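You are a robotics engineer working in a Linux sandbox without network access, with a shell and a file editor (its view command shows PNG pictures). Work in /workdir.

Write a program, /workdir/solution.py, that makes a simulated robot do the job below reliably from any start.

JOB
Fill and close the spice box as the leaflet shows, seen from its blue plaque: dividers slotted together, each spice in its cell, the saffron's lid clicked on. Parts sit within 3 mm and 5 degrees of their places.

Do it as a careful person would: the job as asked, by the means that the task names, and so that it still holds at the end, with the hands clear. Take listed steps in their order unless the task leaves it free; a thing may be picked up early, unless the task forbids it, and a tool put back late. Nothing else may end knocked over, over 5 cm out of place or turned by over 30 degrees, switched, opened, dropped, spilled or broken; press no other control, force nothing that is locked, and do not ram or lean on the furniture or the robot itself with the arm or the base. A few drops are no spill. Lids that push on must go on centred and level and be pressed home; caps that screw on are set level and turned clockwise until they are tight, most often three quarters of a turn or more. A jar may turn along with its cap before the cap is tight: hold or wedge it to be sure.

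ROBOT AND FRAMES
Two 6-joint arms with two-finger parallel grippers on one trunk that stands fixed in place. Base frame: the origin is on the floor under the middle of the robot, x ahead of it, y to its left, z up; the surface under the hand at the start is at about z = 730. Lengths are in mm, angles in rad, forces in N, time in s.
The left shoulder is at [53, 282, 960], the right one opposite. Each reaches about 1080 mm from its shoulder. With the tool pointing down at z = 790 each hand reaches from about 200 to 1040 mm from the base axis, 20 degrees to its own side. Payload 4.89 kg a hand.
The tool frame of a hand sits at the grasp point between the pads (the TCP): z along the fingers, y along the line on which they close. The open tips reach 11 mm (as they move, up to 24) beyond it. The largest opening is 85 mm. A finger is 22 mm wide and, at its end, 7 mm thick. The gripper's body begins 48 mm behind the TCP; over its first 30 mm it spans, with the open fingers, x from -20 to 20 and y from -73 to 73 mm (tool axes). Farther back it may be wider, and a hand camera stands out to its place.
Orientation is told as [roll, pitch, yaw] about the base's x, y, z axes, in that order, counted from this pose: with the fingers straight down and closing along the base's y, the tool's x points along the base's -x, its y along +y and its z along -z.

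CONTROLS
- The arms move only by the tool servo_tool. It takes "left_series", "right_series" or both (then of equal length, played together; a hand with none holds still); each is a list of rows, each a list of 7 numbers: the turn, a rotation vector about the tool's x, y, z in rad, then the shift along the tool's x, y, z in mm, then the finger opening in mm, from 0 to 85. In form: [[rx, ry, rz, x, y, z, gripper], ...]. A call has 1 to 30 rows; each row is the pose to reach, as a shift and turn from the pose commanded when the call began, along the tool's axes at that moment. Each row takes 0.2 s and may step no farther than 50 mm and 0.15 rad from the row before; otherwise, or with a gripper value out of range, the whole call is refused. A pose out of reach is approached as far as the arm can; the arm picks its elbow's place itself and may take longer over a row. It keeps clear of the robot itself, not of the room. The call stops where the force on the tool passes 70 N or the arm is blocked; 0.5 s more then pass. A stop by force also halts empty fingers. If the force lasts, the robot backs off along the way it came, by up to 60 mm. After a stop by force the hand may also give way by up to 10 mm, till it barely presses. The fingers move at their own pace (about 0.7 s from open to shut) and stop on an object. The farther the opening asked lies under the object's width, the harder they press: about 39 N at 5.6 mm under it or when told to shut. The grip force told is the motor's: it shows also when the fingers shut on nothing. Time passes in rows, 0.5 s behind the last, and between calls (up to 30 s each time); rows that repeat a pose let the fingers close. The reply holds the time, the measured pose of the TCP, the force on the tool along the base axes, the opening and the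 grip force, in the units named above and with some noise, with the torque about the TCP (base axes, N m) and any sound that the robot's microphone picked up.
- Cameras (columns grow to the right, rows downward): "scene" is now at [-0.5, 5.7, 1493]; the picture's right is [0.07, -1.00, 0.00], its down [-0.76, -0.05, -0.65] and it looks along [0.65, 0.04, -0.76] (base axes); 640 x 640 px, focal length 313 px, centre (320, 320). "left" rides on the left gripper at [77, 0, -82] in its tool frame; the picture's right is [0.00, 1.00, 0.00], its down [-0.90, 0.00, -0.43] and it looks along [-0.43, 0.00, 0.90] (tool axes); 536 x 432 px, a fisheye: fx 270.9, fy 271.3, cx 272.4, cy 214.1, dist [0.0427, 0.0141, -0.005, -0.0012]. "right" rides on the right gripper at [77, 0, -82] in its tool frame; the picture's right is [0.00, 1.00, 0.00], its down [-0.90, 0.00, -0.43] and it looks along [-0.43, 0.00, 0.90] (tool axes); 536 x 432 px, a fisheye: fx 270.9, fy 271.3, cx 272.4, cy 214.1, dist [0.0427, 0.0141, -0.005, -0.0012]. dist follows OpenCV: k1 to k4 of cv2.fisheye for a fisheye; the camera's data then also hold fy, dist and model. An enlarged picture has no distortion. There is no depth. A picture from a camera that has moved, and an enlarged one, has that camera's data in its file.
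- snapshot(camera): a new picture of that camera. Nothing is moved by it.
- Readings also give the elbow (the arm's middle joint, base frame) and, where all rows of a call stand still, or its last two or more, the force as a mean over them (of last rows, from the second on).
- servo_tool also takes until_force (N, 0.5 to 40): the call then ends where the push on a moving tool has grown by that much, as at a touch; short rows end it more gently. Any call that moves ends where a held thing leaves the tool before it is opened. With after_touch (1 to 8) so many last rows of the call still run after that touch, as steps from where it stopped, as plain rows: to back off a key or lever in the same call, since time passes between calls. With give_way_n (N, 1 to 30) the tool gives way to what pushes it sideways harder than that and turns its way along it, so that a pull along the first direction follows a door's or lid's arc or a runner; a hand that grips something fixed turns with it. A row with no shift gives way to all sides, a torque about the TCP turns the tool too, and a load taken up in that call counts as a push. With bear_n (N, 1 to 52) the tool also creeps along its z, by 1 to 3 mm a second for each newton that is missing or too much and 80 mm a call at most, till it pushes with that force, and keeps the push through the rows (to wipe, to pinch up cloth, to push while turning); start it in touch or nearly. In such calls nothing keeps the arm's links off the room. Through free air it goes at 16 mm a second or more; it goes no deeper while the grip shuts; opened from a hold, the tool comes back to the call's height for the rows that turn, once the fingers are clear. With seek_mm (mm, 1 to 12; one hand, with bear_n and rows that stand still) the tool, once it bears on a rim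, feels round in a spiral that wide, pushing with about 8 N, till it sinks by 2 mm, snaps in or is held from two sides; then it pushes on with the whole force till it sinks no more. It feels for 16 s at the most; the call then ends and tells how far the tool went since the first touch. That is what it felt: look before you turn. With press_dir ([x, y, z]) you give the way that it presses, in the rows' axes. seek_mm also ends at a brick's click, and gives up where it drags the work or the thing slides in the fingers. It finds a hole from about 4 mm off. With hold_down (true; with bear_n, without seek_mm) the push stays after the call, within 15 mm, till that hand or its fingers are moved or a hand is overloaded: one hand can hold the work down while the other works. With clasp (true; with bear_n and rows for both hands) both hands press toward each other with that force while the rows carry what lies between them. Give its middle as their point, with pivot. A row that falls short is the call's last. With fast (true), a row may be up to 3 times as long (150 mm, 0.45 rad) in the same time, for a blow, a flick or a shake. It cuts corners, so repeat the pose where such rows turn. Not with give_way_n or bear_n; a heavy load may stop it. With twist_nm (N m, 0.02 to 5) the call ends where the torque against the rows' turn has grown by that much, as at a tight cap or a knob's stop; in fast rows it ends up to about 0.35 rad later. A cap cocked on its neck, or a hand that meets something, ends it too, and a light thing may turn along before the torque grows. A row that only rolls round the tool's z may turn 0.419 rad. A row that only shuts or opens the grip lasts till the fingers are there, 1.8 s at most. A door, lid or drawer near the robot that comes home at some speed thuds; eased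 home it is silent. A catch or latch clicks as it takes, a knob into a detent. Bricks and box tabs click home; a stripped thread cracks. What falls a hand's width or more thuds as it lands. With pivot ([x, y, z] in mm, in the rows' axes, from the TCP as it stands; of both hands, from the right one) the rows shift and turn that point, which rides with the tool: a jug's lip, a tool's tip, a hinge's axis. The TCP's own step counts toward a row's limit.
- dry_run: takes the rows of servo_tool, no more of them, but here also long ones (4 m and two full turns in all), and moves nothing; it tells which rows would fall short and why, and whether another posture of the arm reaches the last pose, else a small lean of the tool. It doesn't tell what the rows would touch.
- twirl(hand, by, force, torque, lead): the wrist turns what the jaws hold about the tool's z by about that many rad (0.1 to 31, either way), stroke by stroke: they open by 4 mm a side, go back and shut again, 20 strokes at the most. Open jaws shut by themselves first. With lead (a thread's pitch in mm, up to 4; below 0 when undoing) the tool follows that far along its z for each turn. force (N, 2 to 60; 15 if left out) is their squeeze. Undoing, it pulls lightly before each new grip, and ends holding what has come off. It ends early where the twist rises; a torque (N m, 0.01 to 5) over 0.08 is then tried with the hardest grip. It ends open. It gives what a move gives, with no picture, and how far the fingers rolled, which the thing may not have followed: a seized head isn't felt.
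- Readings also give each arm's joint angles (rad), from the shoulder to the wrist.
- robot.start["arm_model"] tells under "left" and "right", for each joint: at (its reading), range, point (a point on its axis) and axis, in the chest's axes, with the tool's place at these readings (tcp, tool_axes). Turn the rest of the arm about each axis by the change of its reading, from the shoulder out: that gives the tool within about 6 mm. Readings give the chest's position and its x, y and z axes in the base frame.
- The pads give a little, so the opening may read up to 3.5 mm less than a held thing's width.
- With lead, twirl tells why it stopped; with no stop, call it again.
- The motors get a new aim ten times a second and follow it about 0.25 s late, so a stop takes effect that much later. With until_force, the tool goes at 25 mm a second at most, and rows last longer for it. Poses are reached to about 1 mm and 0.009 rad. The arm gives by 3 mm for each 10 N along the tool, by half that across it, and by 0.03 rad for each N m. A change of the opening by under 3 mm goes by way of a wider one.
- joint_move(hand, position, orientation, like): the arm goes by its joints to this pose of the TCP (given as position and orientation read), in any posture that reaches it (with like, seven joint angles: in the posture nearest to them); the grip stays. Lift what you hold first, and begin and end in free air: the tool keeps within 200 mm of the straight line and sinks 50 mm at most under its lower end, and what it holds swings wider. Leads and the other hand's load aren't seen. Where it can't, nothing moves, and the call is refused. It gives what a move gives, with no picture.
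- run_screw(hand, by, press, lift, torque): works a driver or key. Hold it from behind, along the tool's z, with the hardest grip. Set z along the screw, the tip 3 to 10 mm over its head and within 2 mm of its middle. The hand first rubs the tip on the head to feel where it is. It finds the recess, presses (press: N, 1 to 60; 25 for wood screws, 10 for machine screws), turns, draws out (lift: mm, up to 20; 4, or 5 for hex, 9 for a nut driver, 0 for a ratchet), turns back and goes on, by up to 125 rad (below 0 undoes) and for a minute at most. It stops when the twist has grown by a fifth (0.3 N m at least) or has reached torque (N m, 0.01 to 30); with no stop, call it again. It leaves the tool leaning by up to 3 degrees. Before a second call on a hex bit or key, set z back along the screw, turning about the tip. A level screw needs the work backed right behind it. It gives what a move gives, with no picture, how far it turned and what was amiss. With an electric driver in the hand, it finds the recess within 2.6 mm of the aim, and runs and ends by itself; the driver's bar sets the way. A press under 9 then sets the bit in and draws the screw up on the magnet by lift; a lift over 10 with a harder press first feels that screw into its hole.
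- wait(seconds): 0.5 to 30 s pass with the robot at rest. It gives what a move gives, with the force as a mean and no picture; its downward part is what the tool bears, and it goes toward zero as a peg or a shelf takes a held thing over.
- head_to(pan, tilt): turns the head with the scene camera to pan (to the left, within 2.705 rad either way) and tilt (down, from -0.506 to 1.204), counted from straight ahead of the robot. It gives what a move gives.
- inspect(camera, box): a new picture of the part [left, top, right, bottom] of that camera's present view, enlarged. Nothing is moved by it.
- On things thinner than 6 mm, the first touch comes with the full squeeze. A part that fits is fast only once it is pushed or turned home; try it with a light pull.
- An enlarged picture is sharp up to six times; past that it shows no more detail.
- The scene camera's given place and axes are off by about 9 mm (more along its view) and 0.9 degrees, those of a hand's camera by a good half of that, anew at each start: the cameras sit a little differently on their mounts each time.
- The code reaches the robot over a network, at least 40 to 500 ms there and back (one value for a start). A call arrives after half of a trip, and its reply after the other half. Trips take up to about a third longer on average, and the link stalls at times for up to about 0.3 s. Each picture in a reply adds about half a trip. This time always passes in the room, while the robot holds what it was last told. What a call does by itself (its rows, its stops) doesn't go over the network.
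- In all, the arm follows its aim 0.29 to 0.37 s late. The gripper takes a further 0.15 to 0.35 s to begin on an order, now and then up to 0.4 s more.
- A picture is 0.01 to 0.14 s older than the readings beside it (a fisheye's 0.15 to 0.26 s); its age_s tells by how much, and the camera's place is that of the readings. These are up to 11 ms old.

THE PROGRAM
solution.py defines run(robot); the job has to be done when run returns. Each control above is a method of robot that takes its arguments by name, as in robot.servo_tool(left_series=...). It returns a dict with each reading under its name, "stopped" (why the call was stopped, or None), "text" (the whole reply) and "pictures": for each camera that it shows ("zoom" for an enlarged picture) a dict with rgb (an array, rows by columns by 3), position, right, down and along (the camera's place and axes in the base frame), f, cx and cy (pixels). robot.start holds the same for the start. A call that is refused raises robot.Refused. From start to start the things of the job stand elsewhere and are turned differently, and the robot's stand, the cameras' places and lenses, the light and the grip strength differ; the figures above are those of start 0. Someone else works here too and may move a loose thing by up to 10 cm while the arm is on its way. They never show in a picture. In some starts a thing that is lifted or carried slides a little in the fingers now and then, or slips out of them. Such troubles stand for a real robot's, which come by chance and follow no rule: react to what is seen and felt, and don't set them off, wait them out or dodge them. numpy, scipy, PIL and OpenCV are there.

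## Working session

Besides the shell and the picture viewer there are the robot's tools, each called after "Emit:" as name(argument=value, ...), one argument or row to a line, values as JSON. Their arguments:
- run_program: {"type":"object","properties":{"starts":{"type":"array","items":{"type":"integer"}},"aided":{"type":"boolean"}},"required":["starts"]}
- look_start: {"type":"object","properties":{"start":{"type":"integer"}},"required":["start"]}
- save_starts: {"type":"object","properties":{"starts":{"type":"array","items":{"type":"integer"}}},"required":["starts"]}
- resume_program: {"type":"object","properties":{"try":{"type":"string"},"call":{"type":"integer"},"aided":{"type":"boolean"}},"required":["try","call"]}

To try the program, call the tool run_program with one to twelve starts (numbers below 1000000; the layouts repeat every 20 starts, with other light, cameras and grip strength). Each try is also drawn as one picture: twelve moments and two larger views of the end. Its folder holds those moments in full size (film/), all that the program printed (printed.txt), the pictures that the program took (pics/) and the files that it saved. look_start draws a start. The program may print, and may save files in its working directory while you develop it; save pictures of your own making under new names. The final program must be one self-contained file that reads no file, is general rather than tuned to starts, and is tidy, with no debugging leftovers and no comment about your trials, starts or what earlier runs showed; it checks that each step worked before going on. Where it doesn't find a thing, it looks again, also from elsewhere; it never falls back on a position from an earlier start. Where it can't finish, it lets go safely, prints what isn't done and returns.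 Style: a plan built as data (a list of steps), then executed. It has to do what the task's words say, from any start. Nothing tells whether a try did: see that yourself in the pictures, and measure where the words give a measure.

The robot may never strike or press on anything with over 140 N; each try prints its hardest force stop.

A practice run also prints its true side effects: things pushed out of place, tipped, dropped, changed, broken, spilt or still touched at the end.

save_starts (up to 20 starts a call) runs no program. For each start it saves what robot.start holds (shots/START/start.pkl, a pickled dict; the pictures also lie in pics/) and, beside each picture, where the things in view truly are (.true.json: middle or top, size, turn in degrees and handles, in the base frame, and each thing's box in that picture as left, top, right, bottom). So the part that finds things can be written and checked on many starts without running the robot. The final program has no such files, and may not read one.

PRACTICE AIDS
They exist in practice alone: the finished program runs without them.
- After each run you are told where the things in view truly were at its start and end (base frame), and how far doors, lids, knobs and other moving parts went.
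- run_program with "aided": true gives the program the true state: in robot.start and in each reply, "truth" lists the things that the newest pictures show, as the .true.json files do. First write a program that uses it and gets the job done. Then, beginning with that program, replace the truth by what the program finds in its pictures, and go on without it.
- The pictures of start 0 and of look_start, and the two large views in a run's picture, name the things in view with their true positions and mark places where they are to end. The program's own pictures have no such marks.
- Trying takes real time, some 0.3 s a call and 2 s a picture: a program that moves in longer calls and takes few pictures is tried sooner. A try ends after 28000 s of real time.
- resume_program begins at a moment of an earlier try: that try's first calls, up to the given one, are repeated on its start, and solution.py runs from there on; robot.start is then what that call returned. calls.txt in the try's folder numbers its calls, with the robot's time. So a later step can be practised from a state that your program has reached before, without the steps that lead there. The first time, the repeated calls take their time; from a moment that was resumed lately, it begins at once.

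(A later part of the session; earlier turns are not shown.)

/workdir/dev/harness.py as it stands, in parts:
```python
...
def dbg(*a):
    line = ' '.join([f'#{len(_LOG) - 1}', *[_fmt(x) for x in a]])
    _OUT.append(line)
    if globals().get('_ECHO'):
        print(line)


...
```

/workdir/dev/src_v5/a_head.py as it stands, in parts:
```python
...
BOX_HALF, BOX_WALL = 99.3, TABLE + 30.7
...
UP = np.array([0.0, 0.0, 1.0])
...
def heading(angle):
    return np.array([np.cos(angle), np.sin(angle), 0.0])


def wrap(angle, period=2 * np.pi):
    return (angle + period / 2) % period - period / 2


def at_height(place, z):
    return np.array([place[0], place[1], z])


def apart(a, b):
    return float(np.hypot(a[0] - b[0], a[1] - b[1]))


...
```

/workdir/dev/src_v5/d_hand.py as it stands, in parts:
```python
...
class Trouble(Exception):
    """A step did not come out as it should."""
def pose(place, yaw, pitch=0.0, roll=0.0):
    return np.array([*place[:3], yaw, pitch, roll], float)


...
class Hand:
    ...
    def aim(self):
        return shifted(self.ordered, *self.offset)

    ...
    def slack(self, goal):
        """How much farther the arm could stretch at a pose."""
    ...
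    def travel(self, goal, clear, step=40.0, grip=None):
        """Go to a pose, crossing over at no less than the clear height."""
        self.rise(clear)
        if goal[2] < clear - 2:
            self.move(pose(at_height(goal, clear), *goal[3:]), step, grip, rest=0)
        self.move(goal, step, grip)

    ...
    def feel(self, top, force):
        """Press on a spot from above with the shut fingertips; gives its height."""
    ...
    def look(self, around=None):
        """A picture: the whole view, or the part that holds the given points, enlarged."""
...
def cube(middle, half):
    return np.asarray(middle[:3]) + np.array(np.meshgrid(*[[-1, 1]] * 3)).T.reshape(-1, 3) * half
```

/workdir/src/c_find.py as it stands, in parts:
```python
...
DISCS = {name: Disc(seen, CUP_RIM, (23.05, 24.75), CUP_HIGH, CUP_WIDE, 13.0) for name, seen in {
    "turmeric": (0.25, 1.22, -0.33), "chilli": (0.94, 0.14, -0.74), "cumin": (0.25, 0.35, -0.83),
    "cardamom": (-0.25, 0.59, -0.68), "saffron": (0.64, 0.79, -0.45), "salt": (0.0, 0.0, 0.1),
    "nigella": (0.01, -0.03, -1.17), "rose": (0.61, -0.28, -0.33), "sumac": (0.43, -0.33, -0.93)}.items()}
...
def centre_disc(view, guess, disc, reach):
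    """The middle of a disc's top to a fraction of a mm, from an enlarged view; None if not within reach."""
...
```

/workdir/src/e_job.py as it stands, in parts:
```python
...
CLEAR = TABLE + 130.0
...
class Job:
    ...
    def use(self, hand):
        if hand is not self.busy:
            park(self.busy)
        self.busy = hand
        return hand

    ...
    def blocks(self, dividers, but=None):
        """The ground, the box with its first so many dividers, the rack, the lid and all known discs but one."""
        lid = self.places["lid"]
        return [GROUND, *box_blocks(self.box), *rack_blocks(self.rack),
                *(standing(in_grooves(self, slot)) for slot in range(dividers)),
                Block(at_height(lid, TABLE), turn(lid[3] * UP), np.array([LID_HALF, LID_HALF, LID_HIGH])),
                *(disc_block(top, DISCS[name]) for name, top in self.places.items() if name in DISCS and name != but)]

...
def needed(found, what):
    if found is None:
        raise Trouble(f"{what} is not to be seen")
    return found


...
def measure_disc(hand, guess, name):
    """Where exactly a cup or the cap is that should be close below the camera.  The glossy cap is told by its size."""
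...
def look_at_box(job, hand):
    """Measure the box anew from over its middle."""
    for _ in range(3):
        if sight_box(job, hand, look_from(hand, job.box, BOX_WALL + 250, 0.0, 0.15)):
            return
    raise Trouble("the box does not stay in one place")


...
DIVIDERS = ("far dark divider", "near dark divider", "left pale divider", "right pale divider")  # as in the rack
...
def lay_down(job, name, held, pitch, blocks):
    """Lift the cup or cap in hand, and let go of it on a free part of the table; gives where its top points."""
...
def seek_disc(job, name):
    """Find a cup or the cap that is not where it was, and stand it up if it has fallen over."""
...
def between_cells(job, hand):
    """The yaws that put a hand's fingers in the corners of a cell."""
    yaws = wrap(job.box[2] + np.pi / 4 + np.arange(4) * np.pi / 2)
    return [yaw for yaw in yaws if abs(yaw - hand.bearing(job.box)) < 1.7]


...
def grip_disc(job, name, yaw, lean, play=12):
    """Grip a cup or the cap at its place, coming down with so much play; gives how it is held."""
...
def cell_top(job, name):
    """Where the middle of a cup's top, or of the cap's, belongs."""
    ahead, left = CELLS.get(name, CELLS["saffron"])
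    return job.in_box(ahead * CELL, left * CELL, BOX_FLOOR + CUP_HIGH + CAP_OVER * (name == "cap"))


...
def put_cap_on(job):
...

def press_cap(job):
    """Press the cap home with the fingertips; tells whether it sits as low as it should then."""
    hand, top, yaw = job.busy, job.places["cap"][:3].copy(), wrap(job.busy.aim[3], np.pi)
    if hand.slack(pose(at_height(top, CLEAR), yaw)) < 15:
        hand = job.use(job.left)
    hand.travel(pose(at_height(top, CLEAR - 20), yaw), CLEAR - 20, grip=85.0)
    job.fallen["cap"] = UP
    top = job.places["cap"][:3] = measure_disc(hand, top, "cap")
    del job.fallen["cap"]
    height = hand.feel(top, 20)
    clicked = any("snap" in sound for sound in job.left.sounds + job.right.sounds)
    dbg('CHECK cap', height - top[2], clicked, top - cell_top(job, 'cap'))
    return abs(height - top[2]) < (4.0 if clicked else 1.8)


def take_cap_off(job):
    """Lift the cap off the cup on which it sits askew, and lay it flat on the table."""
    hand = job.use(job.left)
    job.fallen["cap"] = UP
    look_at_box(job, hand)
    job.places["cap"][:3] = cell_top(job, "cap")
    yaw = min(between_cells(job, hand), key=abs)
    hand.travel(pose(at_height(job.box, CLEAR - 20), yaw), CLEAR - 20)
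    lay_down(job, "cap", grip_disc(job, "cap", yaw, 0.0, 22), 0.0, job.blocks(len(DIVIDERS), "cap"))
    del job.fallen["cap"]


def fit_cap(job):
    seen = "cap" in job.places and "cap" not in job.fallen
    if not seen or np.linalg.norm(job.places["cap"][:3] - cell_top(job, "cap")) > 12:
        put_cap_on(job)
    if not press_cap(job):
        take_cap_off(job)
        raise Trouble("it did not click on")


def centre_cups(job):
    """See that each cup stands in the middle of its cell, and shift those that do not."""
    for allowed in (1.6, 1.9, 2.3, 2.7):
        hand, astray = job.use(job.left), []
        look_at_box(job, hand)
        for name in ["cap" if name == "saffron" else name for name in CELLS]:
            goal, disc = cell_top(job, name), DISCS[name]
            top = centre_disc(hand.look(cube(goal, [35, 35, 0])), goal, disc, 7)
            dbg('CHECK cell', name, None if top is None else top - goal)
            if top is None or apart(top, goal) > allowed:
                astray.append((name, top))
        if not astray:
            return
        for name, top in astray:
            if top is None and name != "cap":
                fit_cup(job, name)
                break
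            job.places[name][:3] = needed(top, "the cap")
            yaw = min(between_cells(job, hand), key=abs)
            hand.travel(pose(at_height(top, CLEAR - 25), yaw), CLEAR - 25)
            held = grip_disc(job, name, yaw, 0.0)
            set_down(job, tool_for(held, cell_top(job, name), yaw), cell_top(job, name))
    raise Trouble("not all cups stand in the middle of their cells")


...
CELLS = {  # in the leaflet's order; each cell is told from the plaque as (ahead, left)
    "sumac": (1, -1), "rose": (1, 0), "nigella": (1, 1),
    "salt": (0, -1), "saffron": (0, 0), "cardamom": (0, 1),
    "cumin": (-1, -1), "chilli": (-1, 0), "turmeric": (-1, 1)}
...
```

```bash
cd /workdir && cat src/a_head.py src/d_hand.py; cat dev/x_cock.py; cat dev/build.py
```

```text
"""Fill and close the masala box with two arms, guided by the hand cameras and by touch.

Lengths are in mm, angles in rad, forces in N.  The left hand fits the dividers and the box's lid;
each cup, and the saffron's lid (the cap), is taken by the hand that has more room for it.
PLAN, at the end, lists the steps.  Each step checks its own result, and is tried again from a
fresh look if a part was moved, has slipped or did not go in.
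"""
from collections import namedtuple
from itertools import combinations, product

import cv2
import numpy as np
from scipy.ndimage import gaussian_filter1d, map_coordinates, maximum_filter, uniform_filter1d
from scipy.optimize import least_squares
from scipy.spatial.transform import Rotation

# ---------------------------------------------------------------- the parts

TABLE = 730.0
BOX_HALF, BOX_WALL = 99.3, TABLE + 30.7
LIP_HALF, BOX_TOP = 93.7, TABLE + 37.0
BOX_INSIDE, BOX_FLOOR = 86.5, TABLE + 7.0
PLAQUE_HALF = 26.0
GROOVE, CELL = 29.4, 59.1
DIVIDER_HALF, DIVIDER_THICK, DIVIDER_HIGH = 89.6, 5.0, 30.0
RACK_TOP, RACK_PITCH = TABLE + 35.0, 30.0
CUP_WIDE, CUP_RIM, CUP_HIGH = 48.6, 23.7, 46.0
CAP_RADIUS, CAP_HIGH, CAP_OVER = 27.0, 12.0, 3.0
LID_HALF, LID_HIGH, KNOB_HIGH, KNOB_WIDE = 99.3, 38.8, 62.0, 26.5

# ---------------------------------------------------------------- geometry

UP = np.array([0.0, 0.0, 1.0])
TOOL_DOWN = np.diag([-1.0, 1.0, -1.0])
CAMERA_AT = np.array([77.0, 0.0, -82.0])
CAMERA_AXES = Rotation.from_matrix(
    np.array([[0, 1, 0], [-0.9022, 0, -0.4314], [-0.4314, 0, 0.9022]]).T).as_matrix()


def turn(vector):
    return Rotation.from_rotvec(vector).as_matrix()


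def turn_vector(matrix):
    return Rotation.from_matrix(matrix).as_rotvec()


def tool_axes(yaw, pitch=0.0, roll=0.0):
    return Rotation.from_euler("xyz", [roll, pitch, yaw]).as_matrix() @ TOOL_DOWN


def heading(angle):
    return np.array([np.cos(angle), np.sin(angle), 0.0])


def wrap(angle, period=2 * np.pi):
    return (angle + period / 2) % period - period / 2


def at_height(place, z):
    return np.array([place[0], place[1], z])


def apart(a, b):
    return float(np.hypot(a[0] - b[0], a[1] - b[1]))


def unit(vectors):
    return vectors / np.maximum(np.linalg.norm(vectors, axis=-1, keepdims=True), 1e-9)


def ramp(value, zero, one):
    return np.clip((value - zero) / (one - zero), 0.0, 1.0)


def fingertip(opening):
    """How far the fingertips reach beyond the TCP."""
    return float(np.interp(opening, [0, 25, 50, 62, 72, 85], [24.2, 23.8, 21.0, 18.6, 15.8, 11.0]))


# ---------------------------------------------------------------- the hands

ARM_LENGTH, WRIST_LINK, WRIST_ASIDE, TOOL_LENGTH = 817.0, 100.0, 134.0, 242.0


class Trouble(Exception):
    """A step did not come out as it should."""


def pose(place, yaw, pitch=0.0, roll=0.0):
    return np.array([*place[:3], yaw, pitch, roll], float)


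def pose_of(place, axes):
    return pose(place, *Rotation.from_matrix(axes @ TOOL_DOWN).as_euler("xyz")[::-1])


def drawn_back(start, distance):
    """A pose that lies so far back along the fingers."""
    return shifted(start, *-distance * tool_axes(*start[3:])[:, 2])


def shifted(start, x=0.0, y=0.0, z=0.0):
    return start + [x, y, z, 0, 0, 0]


class Hand:
    """One arm.  A pose is (x, y, z, yaw, pitch, roll), in the frame that its camera measures in."""

    def __init__(self, robot, side):
        self.robot, self.side = robot, side
        self.lens = robot.start["pictures"][side]
        self.shoulder = np.add(robot.start["chest position"], robot.start["arm_model"][side]["point"][0])
        self.mount, self.offset = np.zeros(7), np.zeros(3)
        self.held_width, self.sounds = 0.0, []
        self.note(robot.start)
        self.ordered, self.grip = self.reading.copy(), min(self.opening, 85.0)

    def note(self, reply):
        self.reply = reply
        self.reading = np.array([*reply[f"{self.side}_position"], *reply[f"{self.side}_orientation"][::-1]])
        self.opening = reply[f"{self.side}_width"]
        self.torque = reply[f"{self.side}_wrist_torque"] @ tool_axes(*self.reading[3:])
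        self.sounds.append(str(reply.get("heard")))

    @property
    def at(self):
        return shifted(self.reading, *self.offset)

    @property
    def aim(self):
        return shifted(self.ordered, *self.offset)

    def bearing(self, place):
        """The heading from the shoulder to a place."""
        return float(np.arctan2(place[1] - self.shoulder[1], place[0] - self.shoulder[0]))

    def slack(self, goal):
        """How much farther the arm could stretch at a pose."""
        fingers = tool_axes(*goal[3:])[:, 2]
        wrist = goal[:3] - TOOL_LENGTH * fingers
        skew = np.arcsin(min(WRIST_ASIDE / apart(wrist, self.shoulder), 1.0))
        plane = self.bearing(wrist) + np.sign(self.shoulder[1]) * skew
        joint = wrist - WRIST_LINK * unit(np.cross(fingers, heading(plane + np.pi / 2))) - self.shoulder
        return ARM_LENGTH - float(np.hypot(joint @ heading(plane), joint[2]))

    def lookout(self, place, height, yaw, pitch):
        """The pose that puts the camera at a height over a place, or as near to that as it reaches."""
        for back in range(0, 600, 15):
            lean = min(pitch, 0.3 - np.arctan2(back, height - TABLE))
            eye = at_height(place, height) - back * heading(self.bearing(place))
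            goal = pose(eye - tool_axes(yaw, lean) @ CAMERA_AT, yaw, lean)
            if self.slack(goal) > 15:
                break
        return goal

    def series(self, poses):
        """The argument of a call that leads through some poses."""
        start = self.aim
        axes = tool_axes(*start[3:])
        rows = [[*turn_vector(axes.T @ tool_axes(*step[3:])), *(step[:3] - start[:3]) @ axes, self.grip]
                for step in poses]
        return {f"{self.side}_series": np.array(rows).tolist()}

    def reaches(self, first, *others):
        """Whether the arm could go through some poses, from where it is."""
        return "short" not in self.robot.dry_run(**self.series([*np.linspace(self.aim, first, 5)[1:], *others]))["text"]

    def play(self, poses, grip=None, **options):
        """Run through poses, one to a row; gives why the call was stopped, or None."""
        self.grip = self.grip if grip is None else grip
        path = np.array([self.ordered] + [shifted(step, *-self.offset) for step in poses])
        self.note(self.robot.servo_tool(**self.series(poses), **options))
        stopped = self.reply["stopped"]
        self.ordered = path[-1]
        if stopped:
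            fine = np.linspace(path[:-1], path[1:], 21).reshape(-1, 6)
            self.ordered = fine[np.linalg.norm((fine - self.reading) * [1, 1, 1, 100, 100, 100], axis=1).argmin()]
        elif "bear_n" in options:
            self.ordered = self.ordered.copy()
            self.ordered[2] = self.reading[2]
        slipped = "left the tool" in (stopped or "") or self.opening < self.held_width / 2
        if slipped or np.linalg.norm((self.ordered - self.reading) * [1, 1, 1, 100, 100, 100]) > 6:
            self.ordered = self.reading.copy()
        dbg('   play', self.side, len(poses), options, stopped and (stopped[:17] + ' touch' if 'as much as' in stopped else stopped), self.at, round(self.reply[self.side + '_contact_force'][2], 1), round(self.torque[1], 2), self.opening, sound(self.reply))
        if slipped:
            self.held_width = 0.0
            raise Trouble("the part slipped out of the fingers")
        return stopped

    def line(self, goal, step, grip=None, rest=3, **options):
        """Go straight to a pose in rows of at most step mm, then rest; gives why it stopped, or None."""
        start = self.aim
        count = max(np.linalg.norm(goal[:3] - start[:3]) / step, np.linalg.norm(goal[3:] - start[3:]) / 0.13)
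        shares = np.linspace(0, 1, int(count) + 2)[1:]
        if step > 10 and len(shares) > 1:
            shares = np.concatenate([[shares[0] / 3], shares[:-1], [1 - shares[0] / 3, 1.0]])
        poses = [start + share * (goal - start) for share in shares] + [goal] * rest
        size = 30 if np.abs(goal[3:] - start[3:]).sum() < 2.8 else 20
        for first in range(0, len(poses), size):
            stopped = self.play(poses[first:first + size], grip, **options)
            if stopped:
                return stopped
        return None

    def move(self, goal, step=40.0, grip=None, rest=3):
        """Go through free air to a pose."""
        for _ in range(2):
            stopped = self.line(goal, step, grip, rest)
            if not stopped and np.linalg.norm(self.at[:3] - goal[:3]) < 8:
                return
            if stopped or np.linalg.norm(self.reply[f"{self.side}_contact_force"]) > 12:
                break
        raise Trouble(f"the {self.side} hand did not get to its place ({stopped})")

    def settle(self, goal):
        """Take out the small error that a move leaves."""
        for _ in range(2):
            error = goal - self.at
            if np.abs(error * [1, 1, 0.3, 110, 60, 60]).max() < 0.65:
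                break
            self.play([self.aim + 0.8 * error] * 3)

    def touch(self, goal, force, step):
        """Go towards a pose until something pushes back; tells whether it did."""
        stopped = self.line(goal, step, rest=0, until_force=force)
        if stopped and "as much as was asked" not in stopped:
            raise Trouble(f"the {self.side} hand was stopped ({stopped})")
        return bool(stopped)

    def rise(self, z, step=25.0):
        if self.aim[2] < z - 2:
            self.move(pose(at_height(self.aim, z), *self.aim[3:]), step, rest=0)

    def travel(self, goal, clear, step=40.0, grip=None):
        """Go to a pose, crossing over at no less than the clear height."""
        self.rise(clear)
        if goal[2] < clear - 2:
            self.move(pose(at_height(goal, clear), *goal[3:]), step, grip, rest=0)
        self.move(goal, step, grip)

    def approach(self, goal, grip=None):
        """Go straight to a pose, feeling the way over the last stretch; tells whether it got there."""
        way = goal - self.aim
        share = 1.0 - 130.0 / max(np.linalg.norm(way[:3]), 1.0)
        if share > 0.1 or np.abs(way[3:]).max() > 0.2 or grip not in (None, self.grip):
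            self.move(pose(self.aim[:3] + max(share, 0.0) * way[:3], *goal[3:]), grip=grip, rest=0)
        if self.touch(goal, 4, 5):
            return False
        self.move(goal, 5, rest=1)
        return True

    def set_grip(self, opening):
        self.held_width = 0.0
        self.play([self.aim] * 5, opening)

    def grasp(self, width):
        """Shut the fingers on a part of this width."""
        self.set_grip(0.0)
        if abs(self.opening - width) > min(3.5, width / 2):
            raise Trouble(f"the fingers shut to {self.opening:.0f} mm, not {width:.0f} mm")
        self.held_width = self.opening

    def release(self):
        self.set_grip(min(self.opening + 11.0, 85.0))

    def feel(self, top, force):
        """Press on a spot from above with the shut fingertips; gives its height."""
        over = pose(top + (fingertip(0.0) + 16) * UP, self.aim[3])
        self.travel(over, over[2], 20)
        self.set_grip(0.0)
        met = self.touch(shifted(over, z=-23), 3, 1)
        if met and self.at[2] < over[2] - 11:
            self.touch(shifted(self.aim, z=-4 - 0.3 * force), force - 3, 1)
        height = self.at[2] - fingertip(0.0)
        self.rise(over[2])
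        return height

    def look(self, around=None):
        """A picture: the whole view, or the part that holds the given points, enlarged."""
        if around is None:
            picture = self.robot.snapshot(camera=self.side)["pictures"][self.side]
        else:
            axes = tool_axes(*self.reading[3:])
            right, down, along = (axes @ CAMERA_AXES).T
            blind = View({**self.lens, "position": self.reading[:3] + axes @ CAMERA_AT,
                          "right": right, "down": down, "along": along}, self.opening, self.mount)
            pixels = blind.project(np.reshape(around, (-1, 3)))
            size = np.array(self.lens["rgb"].shape[1::-1])
            low = np.clip(pixels.min(0) - 8, 0, size - 60)
            high = np.clip(pixels.max(0) + 8, low + 50, size - 1)
            picture = self.robot.inspect(camera=self.side, box=[int(v) for v in (*low, *high)])["pictures"]["zoom"]
        view = View(picture, self.opening, self.mount)
        gap = view.tool_at - self.reading[:3] - self.offset
        if np.linalg.norm(gap) < 3:
            self.offset = self.offset + 0.25 * gap
        return view


def cube(middle, half):
    return np.asarray(middle[:3]) + np.array(np.meshgrid(*[[-1, 1]] * 3)).T.reshape(-1, 3) * half




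# ---- experiment: set the cap on askew several times
_work_in = work_in
_COCK = []


def work_in(hand, goal, fit):
    if fit is CAP_FIT and _COCK:
        size, angle = _COCK.pop(0)
        dbg('COCK', size, angle)
        goal = shifted(goal, *size * heading(goal[3] + angle)[:2], 6.0)
    return _work_in(hand, goal, fit)


def arm(job):
    rng = np.random.default_rng(int(job.box[0] * 1000))
    _COCK.extend((rng.uniform(3.0, 7.5), rng.uniform(0, 2 * np.pi)) for _ in range(5))


PLAN.insert(-3, Step('arm', arm))
import sys,glob,re
src='\n\n\n'.join(open(f).read().strip('\n') for f in sorted(glob.glob('/workdir/src/*.py')))+'\n'
if len(sys.argv)>1 and sys.argv[1]=='final':
    src=''.join(l for l in src.splitlines(True) if not l.lstrip().startswith('dbg('))
else:
    src+=open('/workdir/dev/harness.py').read()
    for f in sys.argv[1:]: src+=open(f).read()
compile(src,'solution.py','exec')
open('/workdir/solution.py','w').write(src)
```

```bash
cd /workdir && grep -n "Disc = \|DISCS = " -A14 src/c_find.py | head -50; grep -n "def centre_disc" -A32 src/c_find.py; grep -n "def settled" -A14 src/*.py; ls; ls runs 2>/dev/null | tail -3
```

```text
4:Disc = namedtuple("Disc", "shade radius edges high wide depth")
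5:DISCS = {name: Disc(seen, CUP_RIM, (23.05, 24.75), CUP_HIGH, CUP_WIDE, 13.0) for name, seen in {
6-    "turmeric": (0.25, 1.22, -0.33), "chilli": (0.94, 0.14, -0.74), "cumin": (0.25, 0.35, -0.83),
7-    "cardamom": (-0.25, 0.59, -0.68), "saffron": (0.64, 0.79, -0.45), "salt": (0.0, 0.0, 0.1),
8-    "nigella": (0.01, -0.03, -1.17), "rose": (0.61, -0.28, -0.33), "sumac": (0.43, -0.33, -0.93)}.items()}
9-DISCS["cap"] = Disc(DISCS["saffron"].shade, CAP_RADIUS, (CAP_RADIUS,), CAP_HIGH, 2 * CAP_RADIUS, 9.0)
10-STEEL = (0.0, 0.0, -0.25)  # the shade of a cup's bottom
11-BOX_PROFILE = ((BOX_HALF, 0.3), (BOX_HALF, BOX_WALL - TABLE), (LIP_HALF, BOX_TOP - TABLE))
12-LID_PROFILE = ((LID_HALF, 0.3), (LID_HALF, LID_HIGH))
13-DIVIDER_PASSES = ((1.8, any_change, 0.02), (0.8, any_change, 0.02))
14-WOOD_PASSES = ((7.0, off_wood, 0.08), (3.0, off_wood, 0.08), (1.2, brightness, 0.06), (0.8, brightness, 0.06))
15-
16-
17-def square_outline(view, foot, axes, profile, gap=0.0):
18-    """The silhouette of a square, stepped part; gap leaves out the middle of the side at -x.
19-
233:def centre_disc(view, guess, disc, reach):
234-    """The middle of a disc's top to a fraction of a mm, from an enlarged view; None if not within reach."""
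235-    grid = Grid(guess, disc.radius + reach + 4, guess[2], 0.3)
236-    score = np.mean([roundness([view], grid, radius) for radius in disc.edges], 0)
237-    score[np.linalg.norm(grid.points - guess, axis=-1) > reach] = 0.0
238-    dbg('   centre', guess, grid.points.reshape(-1, 3)[score.argmax()] - guess, score.max())
239-    return grid.points.reshape(-1, 3)[score.argmax()] if score.max() > 0.4 else None
240-
241-
242-def divider_outline(top, axes, thick=DIVIDER_THICK):
243-    """The edges of a divider's upper face, which runs along the x of its axes."""
244-    steps = np.concatenate([np.linspace(-87, -35, 14), np.linspace(-24, 24, 12), np.linspace(35, 87, 14)])
245-    x, y = np.eye(3)[:2]
246-    points, along, outward = [], [], []
247-    for way in (1, -1):
248-        points += [step * x + way * thick / 2 * y for step in steps]
249-        along += [x] * len(steps)
250-        outward += [way * y] * len(steps)
251-    for way in (1, -1):
252-        points += [way * DIVIDER_HALF * x + step * y for step in np.linspace(-1.2, 1.2, 5)]
253-        along += [y] * 5
254-        outward += [way * x] * 5
255-    return top + np.array(points) @ axes.T, np.array(along) @ axes.T, np.array(outward) @ axes.T
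256-
257-
258-def find_divider(view, guess, is_pale, reach=11.0):
259-    """A standing divider's top near a guess, both as x, y, z and yaw, from a view along it; or None."""
260-    def edges(middle, yaw, steps, offsets, axis):
261-        points = middle + steps[:, None, None] * heading(yaw) + offsets[:, None] * heading(yaw + np.pi / 2)
262-        slope = gaussian_filter1d(any_change(view.colours(points)), 2.0, axis=axis, order=1)
263-        return ramp(np.linalg.norm(slope, axis=-1) * view.sees(points), 0.002, 0.012)
264-
265-    offsets, width = np.arange(-reach - 4, reach + 4.1, 0.25), int(4 * DIVIDER_THICK)
src/c_round.py:42:def settled(block, floor):
src/c_round.py-43-    """A cylinder that seems to stand or lie nearly flat on a floor does so exactly."""
src/c_round.py-44-    axis = block.axes[:, 2]
src/c_round.py-45-    for level, z in ((unit(axis * UP), floor + block.half[2]), (unit(axis * [1, 1, 0]), floor + block.half[0])):
src/c_round.py-46-        if level @ axis > 0.988 and abs(z - block.middle[2]) < 8:
src/c_round.py-47-            return block._replace(middle=at_height(block.middle, z), axes=turn(np.cross(axis, level)) @ block.axes)
src/c_round.py-48-    return block
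src/c_round.py-49-
src/c_round.py-50-
src/c_round.py-51-class DiscSearch(Search):
src/c_round.py-52-    def __init__(self, views, blocks, disc, blur=0.01):
src/c_round.py-53-        def material(red, yellow, light):
src/c_round.py-54-            """The cap is orange; a cup shows its spice or mirrors the room, and is unlike the box's dark wood."""
src/c_round.py-55-            if disc is DISCS["cap"]:
src/c_round.py-56-                return (red > 0.4) & (yellow > 0.35)
dev
pics
runs
shots
solution.py
src
start0
tmp
038_start126
038_start128
038_start131
```

```bash
cd /workdir && cp -r src dev/src_v6 && python3 - <<'E'
p='src/e_job.py'
s=open(p).read()
a=s.index('def press_cap(job):'); b=s.index('def centre_cups(job):')
s=s[:a]+'''def press_cap(job):
    """Press the cap home with the fingertips; tells whether it sits as low as it should then."""
    hand, yaw = job.busy, wrap(job.busy.aim[3], np.pi)
    top = at_height(job.places["cap"], cell_top(job, "cap")[2])
    if hand.slack(pose(at_height(top, CLEAR), yaw)) < 15:
        hand = job.use(job.left)
    hand.travel(pose(at_height(top, CLEAR - 20), yaw), CLEAR - 20, grip=85.0)
    top = job.places["cap"][:3] = measure_disc(hand, top, "cap")
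    height = hand.feel(top, 20)
    clicked = any("snap" in sound for sound in job.left.sounds + job.right.sounds)
    dbg('CHECK cap', height - top[2], clicked, top - cell_top(job, 'cap'))
    return abs(height - top[2]) < (4.0 if clicked else 1.8)


def take_cap_off(job):
    """Grip the cap across the way in which it sits askew, and lay it flat on the table."""
    hand = job.use(job.left)
    look_at_box(job, hand)
    goal = job.places["cap"][:3] = cell_top(job, "cap")
    askew = needed(centre_disc(hand.look(cube(goal, [42, 42, 0])), goal, DISCS["cap"], 12), "the cap") - goal
    yaw = max(between_cells(job, hand), key=lambda yaw: abs(askew @ heading(yaw)) - 0.1 * abs(yaw))
    dbg('ASKEW', askew, yaw)
    hand.travel(pose(at_height(goal, CLEAR - 20), yaw), CLEAR - 20)
    lay_down(job, "cap", grip_disc(job, "cap", yaw, 0.0, 22), 0.0, job.blocks(len(DIVIDERS), "cap"))
    del job.fallen["cap"]


def fit_cap(job):
    if job.attempt or "cap" not in job.places:
        seek_disc(job, "cap")
    if job.attempt and apart(job.places["cap"], job.box) > BOX_HALF:
        centre_cups(job, "saffron")
    if np.linalg.norm(job.places["cap"][:3] - cell_top(job, "cap")) > 10:
        put_cap_on(job)
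    job.fallen["cap"] = UP
    if not press_cap(job):
        take_cap_off(job)
        raise Trouble("it did not click on")
    del job.fallen["cap"]


'''+s[b:]
s=s.replace('''def centre_cups(job):
    """See that each cup stands in the middle of its cell, and shift those that do not."""''','''def centre_cups(job, uppermost="cap"):
    """See that each cup stands in the middle of its cell, and shift those that do not."""''')
s=s.replace('''for name in ["cap" if name == "saffron" else name for name in CELLS]:''','''for name in [uppermost if name == "saffron" else name for name in CELLS]:''')
open(p,'w').write(s)
E
sed -n '/^def centre_cups/,/^def seek_lid/p' src/e_job.py; cat dev/harness.py; grep -h "COCK\|TROUBLE\|CHECK cap" runs/038_start131/printed.txt | cut -c1-200
```

```text
def centre_cups(job, uppermost="cap"):
    """See that each cup stands in the middle of its cell, and shift those that do not."""
    for allowed in (1.6, 1.9, 2.3, 2.7):
        hand, astray = job.use(job.left), []
        look_at_box(job, hand)
        for name in [uppermost if name == "saffron" else name for name in CELLS]:
            goal, disc = cell_top(job, name), DISCS[name]
            top = centre_disc(hand.look(cube(goal, [35, 35, 0])), goal, disc, 7)
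            dbg('CHECK cell', name, None if top is None else top - goal)
            if top is None or apart(top, goal) > allowed:
                astray.append((name, top))
        if not astray:
            return
        for name, top in astray:
            if top is None and name != "cap":
                fit_cup(job, name)
                break
            job.places[name][:3] = needed(top, "the cap")
            yaw = min(between_cells(job, hand), key=abs)
            hand.travel(pose(at_height(top, CLEAR - 25), yaw), CLEAR - 25)
            held = grip_disc(job, name, yaw, 0.0)
            set_down(job, tool_for(held, cell_top(job, name), yaw), cell_top(job, name))
    raise Trouble("not all cups stand in the middle of their cells")


def seek_lid(job, hand):


# ---- dev harness
import pickle as _pickle
np.set_printoptions(suppress=True, linewidth=250, precision=2)
_LOG = []


def _fmt(x):
    if isinstance(x, np.ndarray) and x.ndim == 1 and x.dtype.kind == 'f':
        return '[' + ' '.join(f'{v:.4f}' if abs(v) < 0.1 else f'{v:.3f}' if abs(v) < 4 else f'{v:.2f}' for v in x) + ']'
    if isinstance(x, (float, np.floating)):
        return f'{x:.2f}'
    if isinstance(x, (tuple, list)):
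        return '(' + ', '.join(_fmt(v) for v in x) + ')'
    return str(x)


_OUT = []


def dbg(*a):
    line = ' '.join([f'#{len(_LOG) - 1}', *[_fmt(x) for x in a]])
    _OUT.append(line)
    if globals().get('_ECHO'):
        print(line)


def sound(reply):
    known = ('clock', 'left', 'right', 'chest', 'head pan', 'stopped')
    return [l for l in reply['text'].split('\n') if l.strip() and not l.startswith(known)] or ''


def _strip(r):
    r = dict(r)
    r['pictures'] = {k: {a: b for a, b in p.items() if a != 'rgb'} for k, p in r.get('pictures', {}).items()}
    return r


class _Rec:
    def __init__(self, robot):
        self._r = robot
        self.start = robot.start
        self.Refused = robot.Refused
        _LOG.append(('start', {}, _strip(robot.start)))

    def __getattr__(self, name):
        def call(**kw):
            try:
                r = getattr(self._r, name)(**kw)
            except self.Refused as e:
                _LOG.append((name, kw, str(e)))
                raise
            _LOG.append((name, kw, _strip(r)))
            return r
        return call


_run = run


def run(robot):
    try:
        _run(_Rec(robot))
    except Exception as e:
        import traceback
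        _OUT.append('CRASH ' + traceback.format_exc())
        print('CRASH', repr(e))
    finally:
        import time
        _OUT.append(f'CPU {time.process_time():.0f}')
        if type(robot).__name__ != 'Replay':
            _pickle.dump(_LOG, open('log.pkl', 'wb'))
            open('dbg.txt', 'w').write('\n'.join(_OUT) + '\n')
```

```bash
cd /workdir && sed -i 's/for _ in range(5))/for _ in range(4))/; s/rng.uniform(3.0, 7.5)/rng.uniform(4.0, 7.5)/' dev/x_cock.py && python3 dev/build.py final && python3 dev/lint.py; python3 dev/build.py dev/x_cock.py
```

```text
unused global run 2254
unused local rate blocks 1064
undefined []
attrs never read []
quad blank False
```

Emit:
run_program(
  starts=[131,122,132,133,134,135],
)

```text
start 131: the program ran to its end; ended at 2045 s after 1110 calls; force stops 0; side effects: none; picture: runs/039_start131/film.png
truly, at the start (base frame, mm): spice box middle [608.0, 84.0, 748.0], turned -102.0 degrees; dark divider middle [513.0, 338.0, 750.0], turned -109.0 degrees; dark divider middle [542.0, 329.0, 750.0], turned -109.0 degrees; pale divider middle [570.0, 319.0, 750.0], turned -109.0 degrees; pale divider middle [598.0, 310.0, 750.0], turned -109.0 degrees; turmeric cup middle [566.0, -253.0, 753.0], turned 49.0 degrees; chilli cup middle [476.0, -259.0, 753.0], turned 60.0 degrees; cumin cup middle [650.0, -168.0, 753.0], turned -14.0 degrees; cardamom cup middle [362.0, -211.0, 753.0], turned 45.0 degrees; saffron cup middle [681.0, -90.0, 753.0], turned 177.0 degrees; salt cup middle [501.0, -163.0, 753.0], turned 165.0 degrees; nigella cup middle [405.0, -112.0, 753.0], turned -8.0 degrees; rose petal cup middle [347.0, 83.0, 753.0], turned 121.0 degrees; sumac cup middle [427.0, 56.0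, 753.0], turned 89.0 degrees; spice box lid middle [776.0, 350.0, 761.0], turned -98.0 degrees; saffron cup lid middle [576.0, -129.0, 736.0], turned -88.0 degrees
truly, at the end (base frame, mm): spice box middle [607.0, 85.0, 748.0], turned -102.0 degrees; dark divider middle [636.0, 79.0, 752.0], turned -102.0 degrees; dark divider middle [578.0, 91.0, 752.0], turned -102.0 degrees; pale divider middle [613.0, 114.0, 752.0], turned 168.0 degrees; pale divider middle [601.0, 55.0, 752.0], turned 168.0 degrees; turmeric cup middle [561.0, 155.0, 760.0], turned -70.0 degrees; chilli cup middle [548.0, 97.0, 760.0], turned 94.0 degrees; cumin cup middle [536.0, 39.0, 760.0], turned 20.0 degrees; cardamom cup middle [619.0, 142.0, 760.0], turned 78.0 degrees; saffron cup middle [606.0, 86.0, 760.0], turned 172.0 degrees; salt cup middle [595.0, 26.0, 760.0], turned -165.0 degrees; nigella cup middle [677.0, 130.0, 760.0], turned 24.0 degrees; rose petal cup middle [663.0, 73.0, 760.0], turned 155.0 degrees; sumac cup middle [652.0, 14.0, 760.0], turned 122.0 degrees; spice box lid middle [607.0, 86.0, 791.0], turned -102.0 degrees; saffron cup lid middle [607.0, 86.0, 781.0], turned -56.0 degrees
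put the turmeric in its cell: the part slipped out of the fingers
click the saffron's lid on: it did not click on
click the saffron's lid on: it did not click on
click the saffron's lid on: it did not click on
click the saffron's lid on: it did not click on
The box is filled and closed.

start 122: the program ran to its end; ended at 1523 s after 762 calls; force stops 0; side effects: none; picture: runs/039_start122/film.png
truly, at the start (base frame, mm): spice box middle [509.0, 26.0, 748.0], turned -119.0 degrees; dark divider middle [571.0, 335.0, 750.0], turned -106.0 degrees; dark divider middle [600.0, 327.0, 750.0], turned -106.0 degrees; pale divider middle [629.0, 318.0, 750.0], turned -106.0 degrees; pale divider middle [658.0, 310.0, 750.0], turned -106.0 degrees; turmeric cup middle [817.0, -175.0, 753.0], turned 34.0 degrees; chilli cup middle [777.0, -44.0, 753.0], turned 138.0 degrees; cumin cup middle [706.0, 68.0, 753.0], turned -34.0 degrees; cardamom cup middle [726.0, -129.0, 753.0], turned -1.0 degrees; saffron cup middle [786.0, 42.0, 753.0], turned 78.0 degrees; salt cup middle [629.0, -226.0, 753.0], turned -24.0 degrees; nigella cup middle [728.0, -199.0, 753.0], turned -13.0 degrees; rose petal cup middle [713.0, 169.0, 753.0], turned -144.0 degrees; sumac cup middle [441.0, -300.0, 753.0], turned -105.0 degrees; spice box lid middle [887.0, 358.0, 761.0], turned -81.0 degrees; saffron cup lid middle [835.0, 132.0, 736.0], turned -89.0 degrees
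truly, at the end (base frame, mm): spice box middle [508.0, 25.0, 748.0], turned -119.0 degrees; dark divider middle [534.0, 11.0, 752.0], turned -119.0 degrees; dark divider middle [483.0, 39.0, 752.0], turned -119.0 degrees; pale divider middle [523.0, 51.0, 752.0], turned 151.0 degrees; pale divider middle [495.0, -1.0, 752.0], turned 151.0 degrees; turmeric cup middle [484.0, 105.0, 760.0], turned 53.0 degrees; chilli cup middle [456.0, 54.0, 760.0], turned 154.0 degrees; cumin cup middle [428.0, 2.0, 760.0], turned -18.0 degrees; cardamom cup middle [536.0, 77.0, 760.0], turned 15.0 degrees; saffron cup middle [509.0, 25.0, 760.0], turned 76.0 degrees; salt cup middle [479.0, -27.0, 760.0], turned -8.0 degrees; nigella cup middle [588.0, 49.0, 760.0], turned 49.0 degrees; rose petal cup middle [559.0, -3.0, 760.0], turned -128.0 degrees; sumac cup middle [532.0, -55.0, 760.0], turned -88.0 degrees; spice box lid middle [508.0, 26.0, 791.0], turned -119.0 degrees; saffron cup lid middle [509.0, 25.0, 780.0], turned 93.0 degrees
put the turmeric in its cell: the turmeric is not where it should be
click the saffron's lid on: it did not click on
click the saffron's lid on: it did not click on
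The box is filled and closed.

start 132: the program ran to its end; ended at 1170 s after 556 calls; force stops 0; side effects: none; picture: runs/039_start132/film.png
truly, at the start (base frame, mm): spice box middle [710.0, 137.0, 748.0], turned -101.0 degrees; dark divider middle [506.0, 379.0, 750.0], turned -80.0 degrees; dark divider middle [535.0, 384.0, 750.0], turned -80.0 degrees; pale divider middle [565.0, 390.0, 750.0], turned -80.0 degrees; pale divider middle [595.0, 395.0, 750.0], turned -80.0 degrees; turmeric cup middle [419.0, 34.0, 753.0], turned -82.0 degrees; chilli cup middle [726.0, -156.0, 753.0], turned 153.0 degrees; cumin cup middle [409.0, -175.0, 753.0], turned 50.0 degrees; cardamom cup middle [501.0, 6.0, 753.0], turned -79.0 degrees; saffron cup middle [718.0, -237.0, 753.0], turned 175.0 degrees; salt cup middle [488.0, 232.0, 753.0], turned -163.0 degrees; nigella cup middle [520.0, 135.0, 753.0], turned -169.0 degrees; rose petal cup middle [663.0, -65.0, 753.0], turned -5.0 degrees; sumac cup middle [565.0, -83.0, 753.0], turned -94.0 degrees; spice box lid middle [800.0, 404.0, 761.0], turned -88.0 degrees; saffron cup lid middle [799.0, -53.0, 736.0], turned -142.0 degrees
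truly, at the end (base frame, mm): spice box middle [709.0, 136.0, 748.0], turned -101.0 degrees; dark divider middle [739.0, 130.0, 752.0], turned 79.0 degrees; dark divider middle [681.0, 141.0, 752.0], turned 79.0 degrees; pale divider middle [715.0, 164.0, 752.0], turned -11.0 degrees; pale divider middle [704.0, 107.0, 752.0], turned -11.0 degrees; turmeric cup middle [662.0, 203.0, 760.0], turned -47.0 degrees; chilli cup middle [651.0, 146.0, 760.0], turned -173.0 degrees; cumin cup middle [641.0, 89.0, 760.0], turned 84.0 degrees; cardamom cup middle [720.0, 193.0, 760.0], turned -45.0 degrees; saffron cup middle [709.0, 135.0, 760.0], turned -179.0 degrees; salt cup middle [698.0, 76.0, 760.0], turned -140.0 degrees; nigella cup middle [778.0, 182.0, 760.0], turned -134.0 degrees; rose petal cup middle [767.0, 125.0, 760.0], turned 29.0 degrees; sumac cup middle [756.0, 66.0, 760.0], turned -59.0 degrees; spice box lid middle [710.0, 135.0, 791.0], turned -101.0 degrees; saffron cup lid middle [709.0, 135.0, 780.0], turned 176.0 degrees
The box is filled and closed.

start 133: the program ran to its end; ended at 1064 s after 559 calls; force stops 0; side effects: none; picture: runs/039_start133/film.png
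truly, at the start (base frame, mm): spice box middle [733.0, 181.0, 748.0], turned -97.0 degrees; dark divider middle [653.0, 446.0, 750.0], turned -55.0 degrees; dark divider middle [678.0, 464.0, 750.0], turned -55.0 degrees; pale divider middle [702.0, 481.0, 750.0], turned -55.0 degrees; pale divider middle [727.0, 499.0, 750.0], turned -55.0 degrees; turmeric cup middle [807.0, -133.0, 753.0], turned -61.0 degrees; chilli cup middle [666.0, -152.0, 753.0], turned -98.0 degrees; cumin cup middle [675.0, -21.0, 753.0], turned -92.0 degrees; cardamom cup middle [508.0, 79.0, 753.0], turned -149.0 degrees; saffron cup middle [485.0, -205.0, 753.0], turned 15.0 degrees; salt cup middle [530.0, 198.0, 753.0], turned 25.0 degrees; nigella cup middle [600.0, -7.0, 753.0], turned -107.0 degrees; rose petal cup middle [417.0, 96.0, 753.0], turned 16.0 degrees; sumac cup middle [565.0, -102.0, 753.0], turned 33.0 degrees; spice box lid middle [909.0, 424.0, 761.0], turned -93.0 degrees; saffron cup lid middle [841.0, -11.0, 736.0], turned 33.0 degrees
truly, at the end (base frame, mm): spice box middle [734.0, 183.0, 748.0], turned -97.0 degrees; dark divider middle [763.0, 179.0, 752.0], turned 83.0 degrees; dark divider middle [705.0, 186.0, 752.0], turned 83.0 degrees; pale divider middle [738.0, 212.0, 752.0], turned -7.0 degrees; pale divider middle [731.0, 153.0, 752.0], turned -7.0 degrees; turmeric cup middle [681.0, 248.0, 760.0], turned -23.0 degrees; chilli cup middle [675.0, 190.0, 760.0], turned -60.0 degrees; cumin cup middle [667.0, 131.0, 760.0], turned -59.0 degrees; cardamom cup middle [741.0, 241.0, 760.0], turned -110.0 degrees; saffron cup middle [735.0, 182.0, 760.0], turned 52.0 degrees; salt cup middle [726.0, 123.0, 760.0], turned 64.0 degrees; nigella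 cup middle [799.0, 233.0, 760.0], turned -69.0 degrees; rose petal cup middle [792.0, 175.0, 760.0], turned 54.0 degrees; sumac cup middle [786.0, 116.0, 760.0], turned 72.0 degrees; spice box lid middle [734.0, 182.0, 791.0], turned -97.0 degrees; saffron cup lid middle [735.0, 182.0, 780.0], turned 72.0 degrees
fit the left pale divider: the part slipped out of the fingers
The box is filled and closed.

start 134: the program ran to its end; ended at 1151 s after 561 calls; force stops 0; side effects: none; picture: runs/039_start134/film.png
truly, at the start (base frame, mm): spice box middle [657.0, -8.0, 748.0], turned -87.0 degrees; dark divider middle [604.0, 207.0, 750.0], turned -86.0 degrees; dark divider middle [634.0, 209.0, 750.0], turned -86.0 degrees; pale divider middle [664.0, 211.0, 750.0], turned -86.0 degrees; pale divider middle [694.0, 213.0, 750.0], turned -86.0 degrees; turmeric cup middle [695.0, -432.0, 753.0], turned -44.0 degrees; chilli cup middle [544.0, -381.0, 753.0], turned 1.0 degrees; cumin cup middle [752.0, -259.0, 753.0], turned -18.0 degrees; cardamom cup middle [503.0, -122.0, 753.0], turned 99.0 degrees; saffron cup middle [795.0, -370.0, 753.0], turned -168.0 degrees; salt cup middle [469.0, 3.0, 753.0], turned -3.0 degrees; nigella cup middle [487.0, -211.0, 753.0], turned -147.0 degrees; rose petal cup middle [677.0, -175.0, 753.0], turned 141.0 degrees; sumac cup middle [631.0, -340.0, 753.0], turned -69.0 degrees; spice box lid middle [840.0, 226.0, 761.0], turned -98.0 degrees; saffron cup lid middle [812.0, -43.0, 736.0], turned 7.0 degrees
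truly, at the end (base frame, mm): spice box middle [656.0, -8.0, 748.0], turned -87.0 degrees; dark divider middle [686.0, -6.0, 752.0], turned -87.0 degrees; dark divider middle [627.0, -9.0, 752.0], turned -88.0 degrees; pale divider middle [655.0, 21.0, 752.0], turned 3.0 degrees; pale divider middle [658.0, -37.0, 752.0], turned 3.0 degrees; turmeric cup middle [595.0, 49.0, 760.0], turned -87.0 degrees; chilli cup middle [597.0, -10.0, 760.0], turned -42.0 degrees; cumin cup middle [600.0, -69.0, 760.0], turned -60.0 degrees; cardamom cup middle [654.0, 52.0, 760.0], turned 58.0 degrees; saffron cup middle [657.0, -7.0, 760.0], turned 150.0 degrees; salt cup middle [659.0, -66.0, 760.0], turned -45.0 degrees; nigella cup middle [711.0, 53.0, 760.0], turned -105.0 degrees; rose petal cup middle [715.0, -5.0, 760.0], turned 100.0 degrees; sumac cup middle [717.0, -63.0, 760.0], turned -111.0 degrees; spice box lid middle [656.0, -8.0, 791.0], turned -87.0 degrees; saffron cup lid middle [657.0, -7.0, 780.0], turned -32.0 degrees
The box is filled and closed.

start 135: the program ran to its end; ended at 1749 s after 904 calls; force stops 0; side effects: none; picture: runs/039_start135/film.png
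truly, at the start (base frame, mm): spice box middle [556.0, 87.0, 748.0], turned 98.0 degrees; dark divider middle [539.0, 345.0, 750.0], turned -95.0 degrees; dark divider middle [569.0, 343.0, 750.0], turned -95.0 degrees; pale divider middle [598.0, 340.0, 750.0], turned -95.0 degrees; pale divider middle [628.0, 338.0, 750.0], turned -95.0 degrees; turmeric cup middle [561.0, -163.0, 753.0], turned -135.0 degrees; chilli cup middle [874.0, -341.0, 753.0], turned -177.0 degrees; cumin cup middle [729.0, 9.0, 753.0], turned 86.0 degrees; cardamom cup middle [696.0, -119.0, 753.0], turned -6.0 degrees; saffron cup middle [610.0, -344.0, 753.0], turned -133.0 degrees; salt cup middle [694.0, -200.0, 753.0], turned 67.0 degrees; nigella cup middle [790.0, -259.0, 753.0], turned -75.0 degrees; rose petal cup middle [736.0, 90.0, 753.0], turned -140.0 degrees; sumac cup middle [796.0, -11.0, 753.0], turned 4.0 degrees; spice box lid middle [837.0, 327.0, 761.0], turned 109.0 degrees; saffron cup lid middle [825.0, 115.0, 736.0], turned 5.0 degrees
truly, at the end (base frame, mm): spice box middle [557.0, 87.0, 748.0], turned 98.0 degrees; dark divider middle [526.0, 83.0, 752.0], turned 98.0 degrees; dark divider middle [585.0, 91.0, 752.0], turned 97.0 degrees; pale divider middle [559.0, 58.0, 752.0], turned -172.0 degrees; pale divider middle [552.0, 117.0, 752.0], turned -172.0 degrees; turmeric cup middle [622.0, 36.0, 760.0], turned -172.0 degrees; chilli cup middle [615.0, 95.0, 760.0], turned 146.0 degrees; cumin cup middle [606.0, 154.0, 760.0], turned 49.0 degrees; cardamom cup middle [563.0, 29.0, 760.0], turned -44.0 degrees; saffron cup middle [556.0, 87.0, 760.0], turned -172.0 degrees; salt cup middle [549.0, 146.0, 760.0], turned 64.0 degrees; nigella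 cup middle [505.0, 20.0, 760.0], turned -113.0 degrees; rose petal cup middle [497.0, 79.0, 760.0], turned -117.0 degrees; sumac cup middle [490.0, 138.0, 760.0], turned -33.0 degrees; spice box lid middle [557.0, 87.0, 791.0], turned 98.0 degrees; saffron cup lid middle [556.0, 87.0, 780.0], turned -18.0 degrees
click the saffron's lid on: it did not click on
click the saffron's lid on: it did not click on
click the saffron's lid on: the hand met something on its way down
click the saffron's lid on: a way to grip it is not to be seen
The box is filled and closed.
```

```bash
cd /workdir; for s in 131 122 132 133 134 135; do echo == $s; grep -h "COCK\|TROUBLE\|CHECK cap\|ASKEW\|STEP click\|snap\|turning\|CRASH" runs/039_start$s/dbg.txt | cut -c1-220; done
```

```text
== 131
#443 TROUBLE the part slipped out of the fingers 
#505 turning turmeric right [595.84 -202.20 754.30] [0.438 -0.899 0.0000] [597.06 -204.70 760.89 2.024 -0.400 0.0000] 70.60 48.60 0.90
#574 STEP click the saffron's lid on 0
#594 COCK 6.02 2.93
#609 CHECK cap 9.94 False [0.800 0.800 0.0000]
#614 ASKEW [-4.60 -1.600 0.0000] 0.58
#633 TROUBLE it did not click on 
#635 STEP click the saffron's lid on 1
#714 COCK 7.28 3.34
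#729 CHECK cap 9.96 False [-2.200 -1.900 0.0000]
#733 ASKEW [-4.90 -7.00 0.0000] 0.58
#753 TROUBLE it did not click on 
#755 STEP click the saffron's lid on 2
#830 COCK 4.61 2.03
#845 CHECK cap 6.41 False [-3.100 2.300 0.0000]
#849 ASKEW [-0.100 -1.300 0.0000] -0.99
#866 TROUBLE it did not click on 
#868 STEP click the saffron's lid on 3
#944 COCK 4.20 4.63
#959 CHECK cap 6.96 False [1.700 -4.00 0.0000]
#963 ASKEW [2.600 -3.400 0.0000] -0.99
#980 TROUBLE it did not click on 
#982 STEP click the saffron's lid on 4
#1032    play left 5 {} None [607.68 84.42 794.31 0.585 0.0030 0.0000] 0.30 0.02 65.40 (heard: snap)
#1041 CHECK cap 1.98 True [1.100 0.200 0.0000]
== 122
#430 TROUBLE the turmeric is not where it should be 
#473 STEP click the saffron's lid on 0
#495 COCK 7.08 2.71
#509 CHECK cap 9.34 False [-6.40 -0.100 0.0000]
#513 ASKEW [-6.10 -0.700 0.0000] 0.28
#530 TROUBLE it did not click on 
#532 STEP click the saffron's lid on 1
#598 COCK 5.50 2.09
#612 CHECK cap 8.99 False [-5.80 4.40 0.0000]
#616 ASKEW [-5.50 4.10 0.0000] -1.29
#633 TROUBLE it did not click on 
#635 STEP click the saffron's lid on 2
#701 COCK 4.87 1.71
#716    play left 11 {'until_force': 17} stopped in row 10 touch [510.96 27.74 811.10 0.283 0.0050 0.0140] 2.50 -0.01 0.00 (heard: snap)
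#717 CHECK cap 0.90 True [2.900 2.300 0.0000]
== 132
#452 STEP click the saffron's lid on 0
#473 COCK 4.80 3.46
#489    play left 11 {'until_force': 17} None [710.00 136.54 810.29 -0.976 0.0000 0.0050] 15.90 0.01 0.00 (heard: snap)
#491 CHECK cap 0.09 True [-1.000 0.200 0.0000]
== 133
#98 TROUBLE the part slipped out of the fingers 
#473 STEP click the saffron's lid on 0
#497 COCK 4.82 3.56
#512    play left 11 {'until_force': 17} stopped in row 11 touch [734.53 182.10 810.24 0.663 -0.0020 0.0020] 2.80 0.01 0.00 (heard: snap)
#513 CHECK cap 0.04 True [1.100 0.500 0.0000]
== 134
#416 STEP click the saffron's lid on 0
#437 COCK 4.78 4.98
#452    play right 11 {'until_force': 17} stopped in row 11 touch [658.54 -7.50 811.18 -0.733 -0.0070 0.0050] 1.70 0.05 0.10 (heard: snap)
#453 CHECK cap 0.98 True [0.200 1.100 0.0000]
== 135
#459 STEP click the saffron's lid on 0
#483 COCK 6.22 4.89
#498 CHECK cap 7.92 False [-3.400 -4.30 0.0000]
#502 ASKEW [-3.100 -4.30 0.0000] 0.92
#523 TROUBLE it did not click on 
#525 STEP click the saffron's lid on 1
#619 COCK 6.72 0.57
#634 CHECK cap 10.89 False [4.40 1.100 0.0000]
#638 ASKEW [5.90 0.500 0.0000] -0.66
#657 TROUBLE it did not click on 
#659 STEP click the saffron's lid on 2
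#726 COCK 7.11 0.65
#742 CHECK cap 8.93 False [6.20 1.700 0.0000]
#746 ASKEW [6.80 2.000 0.0000] 0.92
#760 TROUBLE the hand met something on its way down 
#776 STEP click the saffron's lid on 3
#806 TROUBLE a way to grip it is not to be seen 
#808 STEP click the saffron's lid on 4
#836    play left 11 {'until_force': 17} stopped in row 11 touch [553.75 89.10 811.29 0.0040 -0.0020 0.0090] 2.10 0.04 0.10 (heard: snap)
#837 CHECK cap 1.09 True [-2.701 2.716 0.0000]
```

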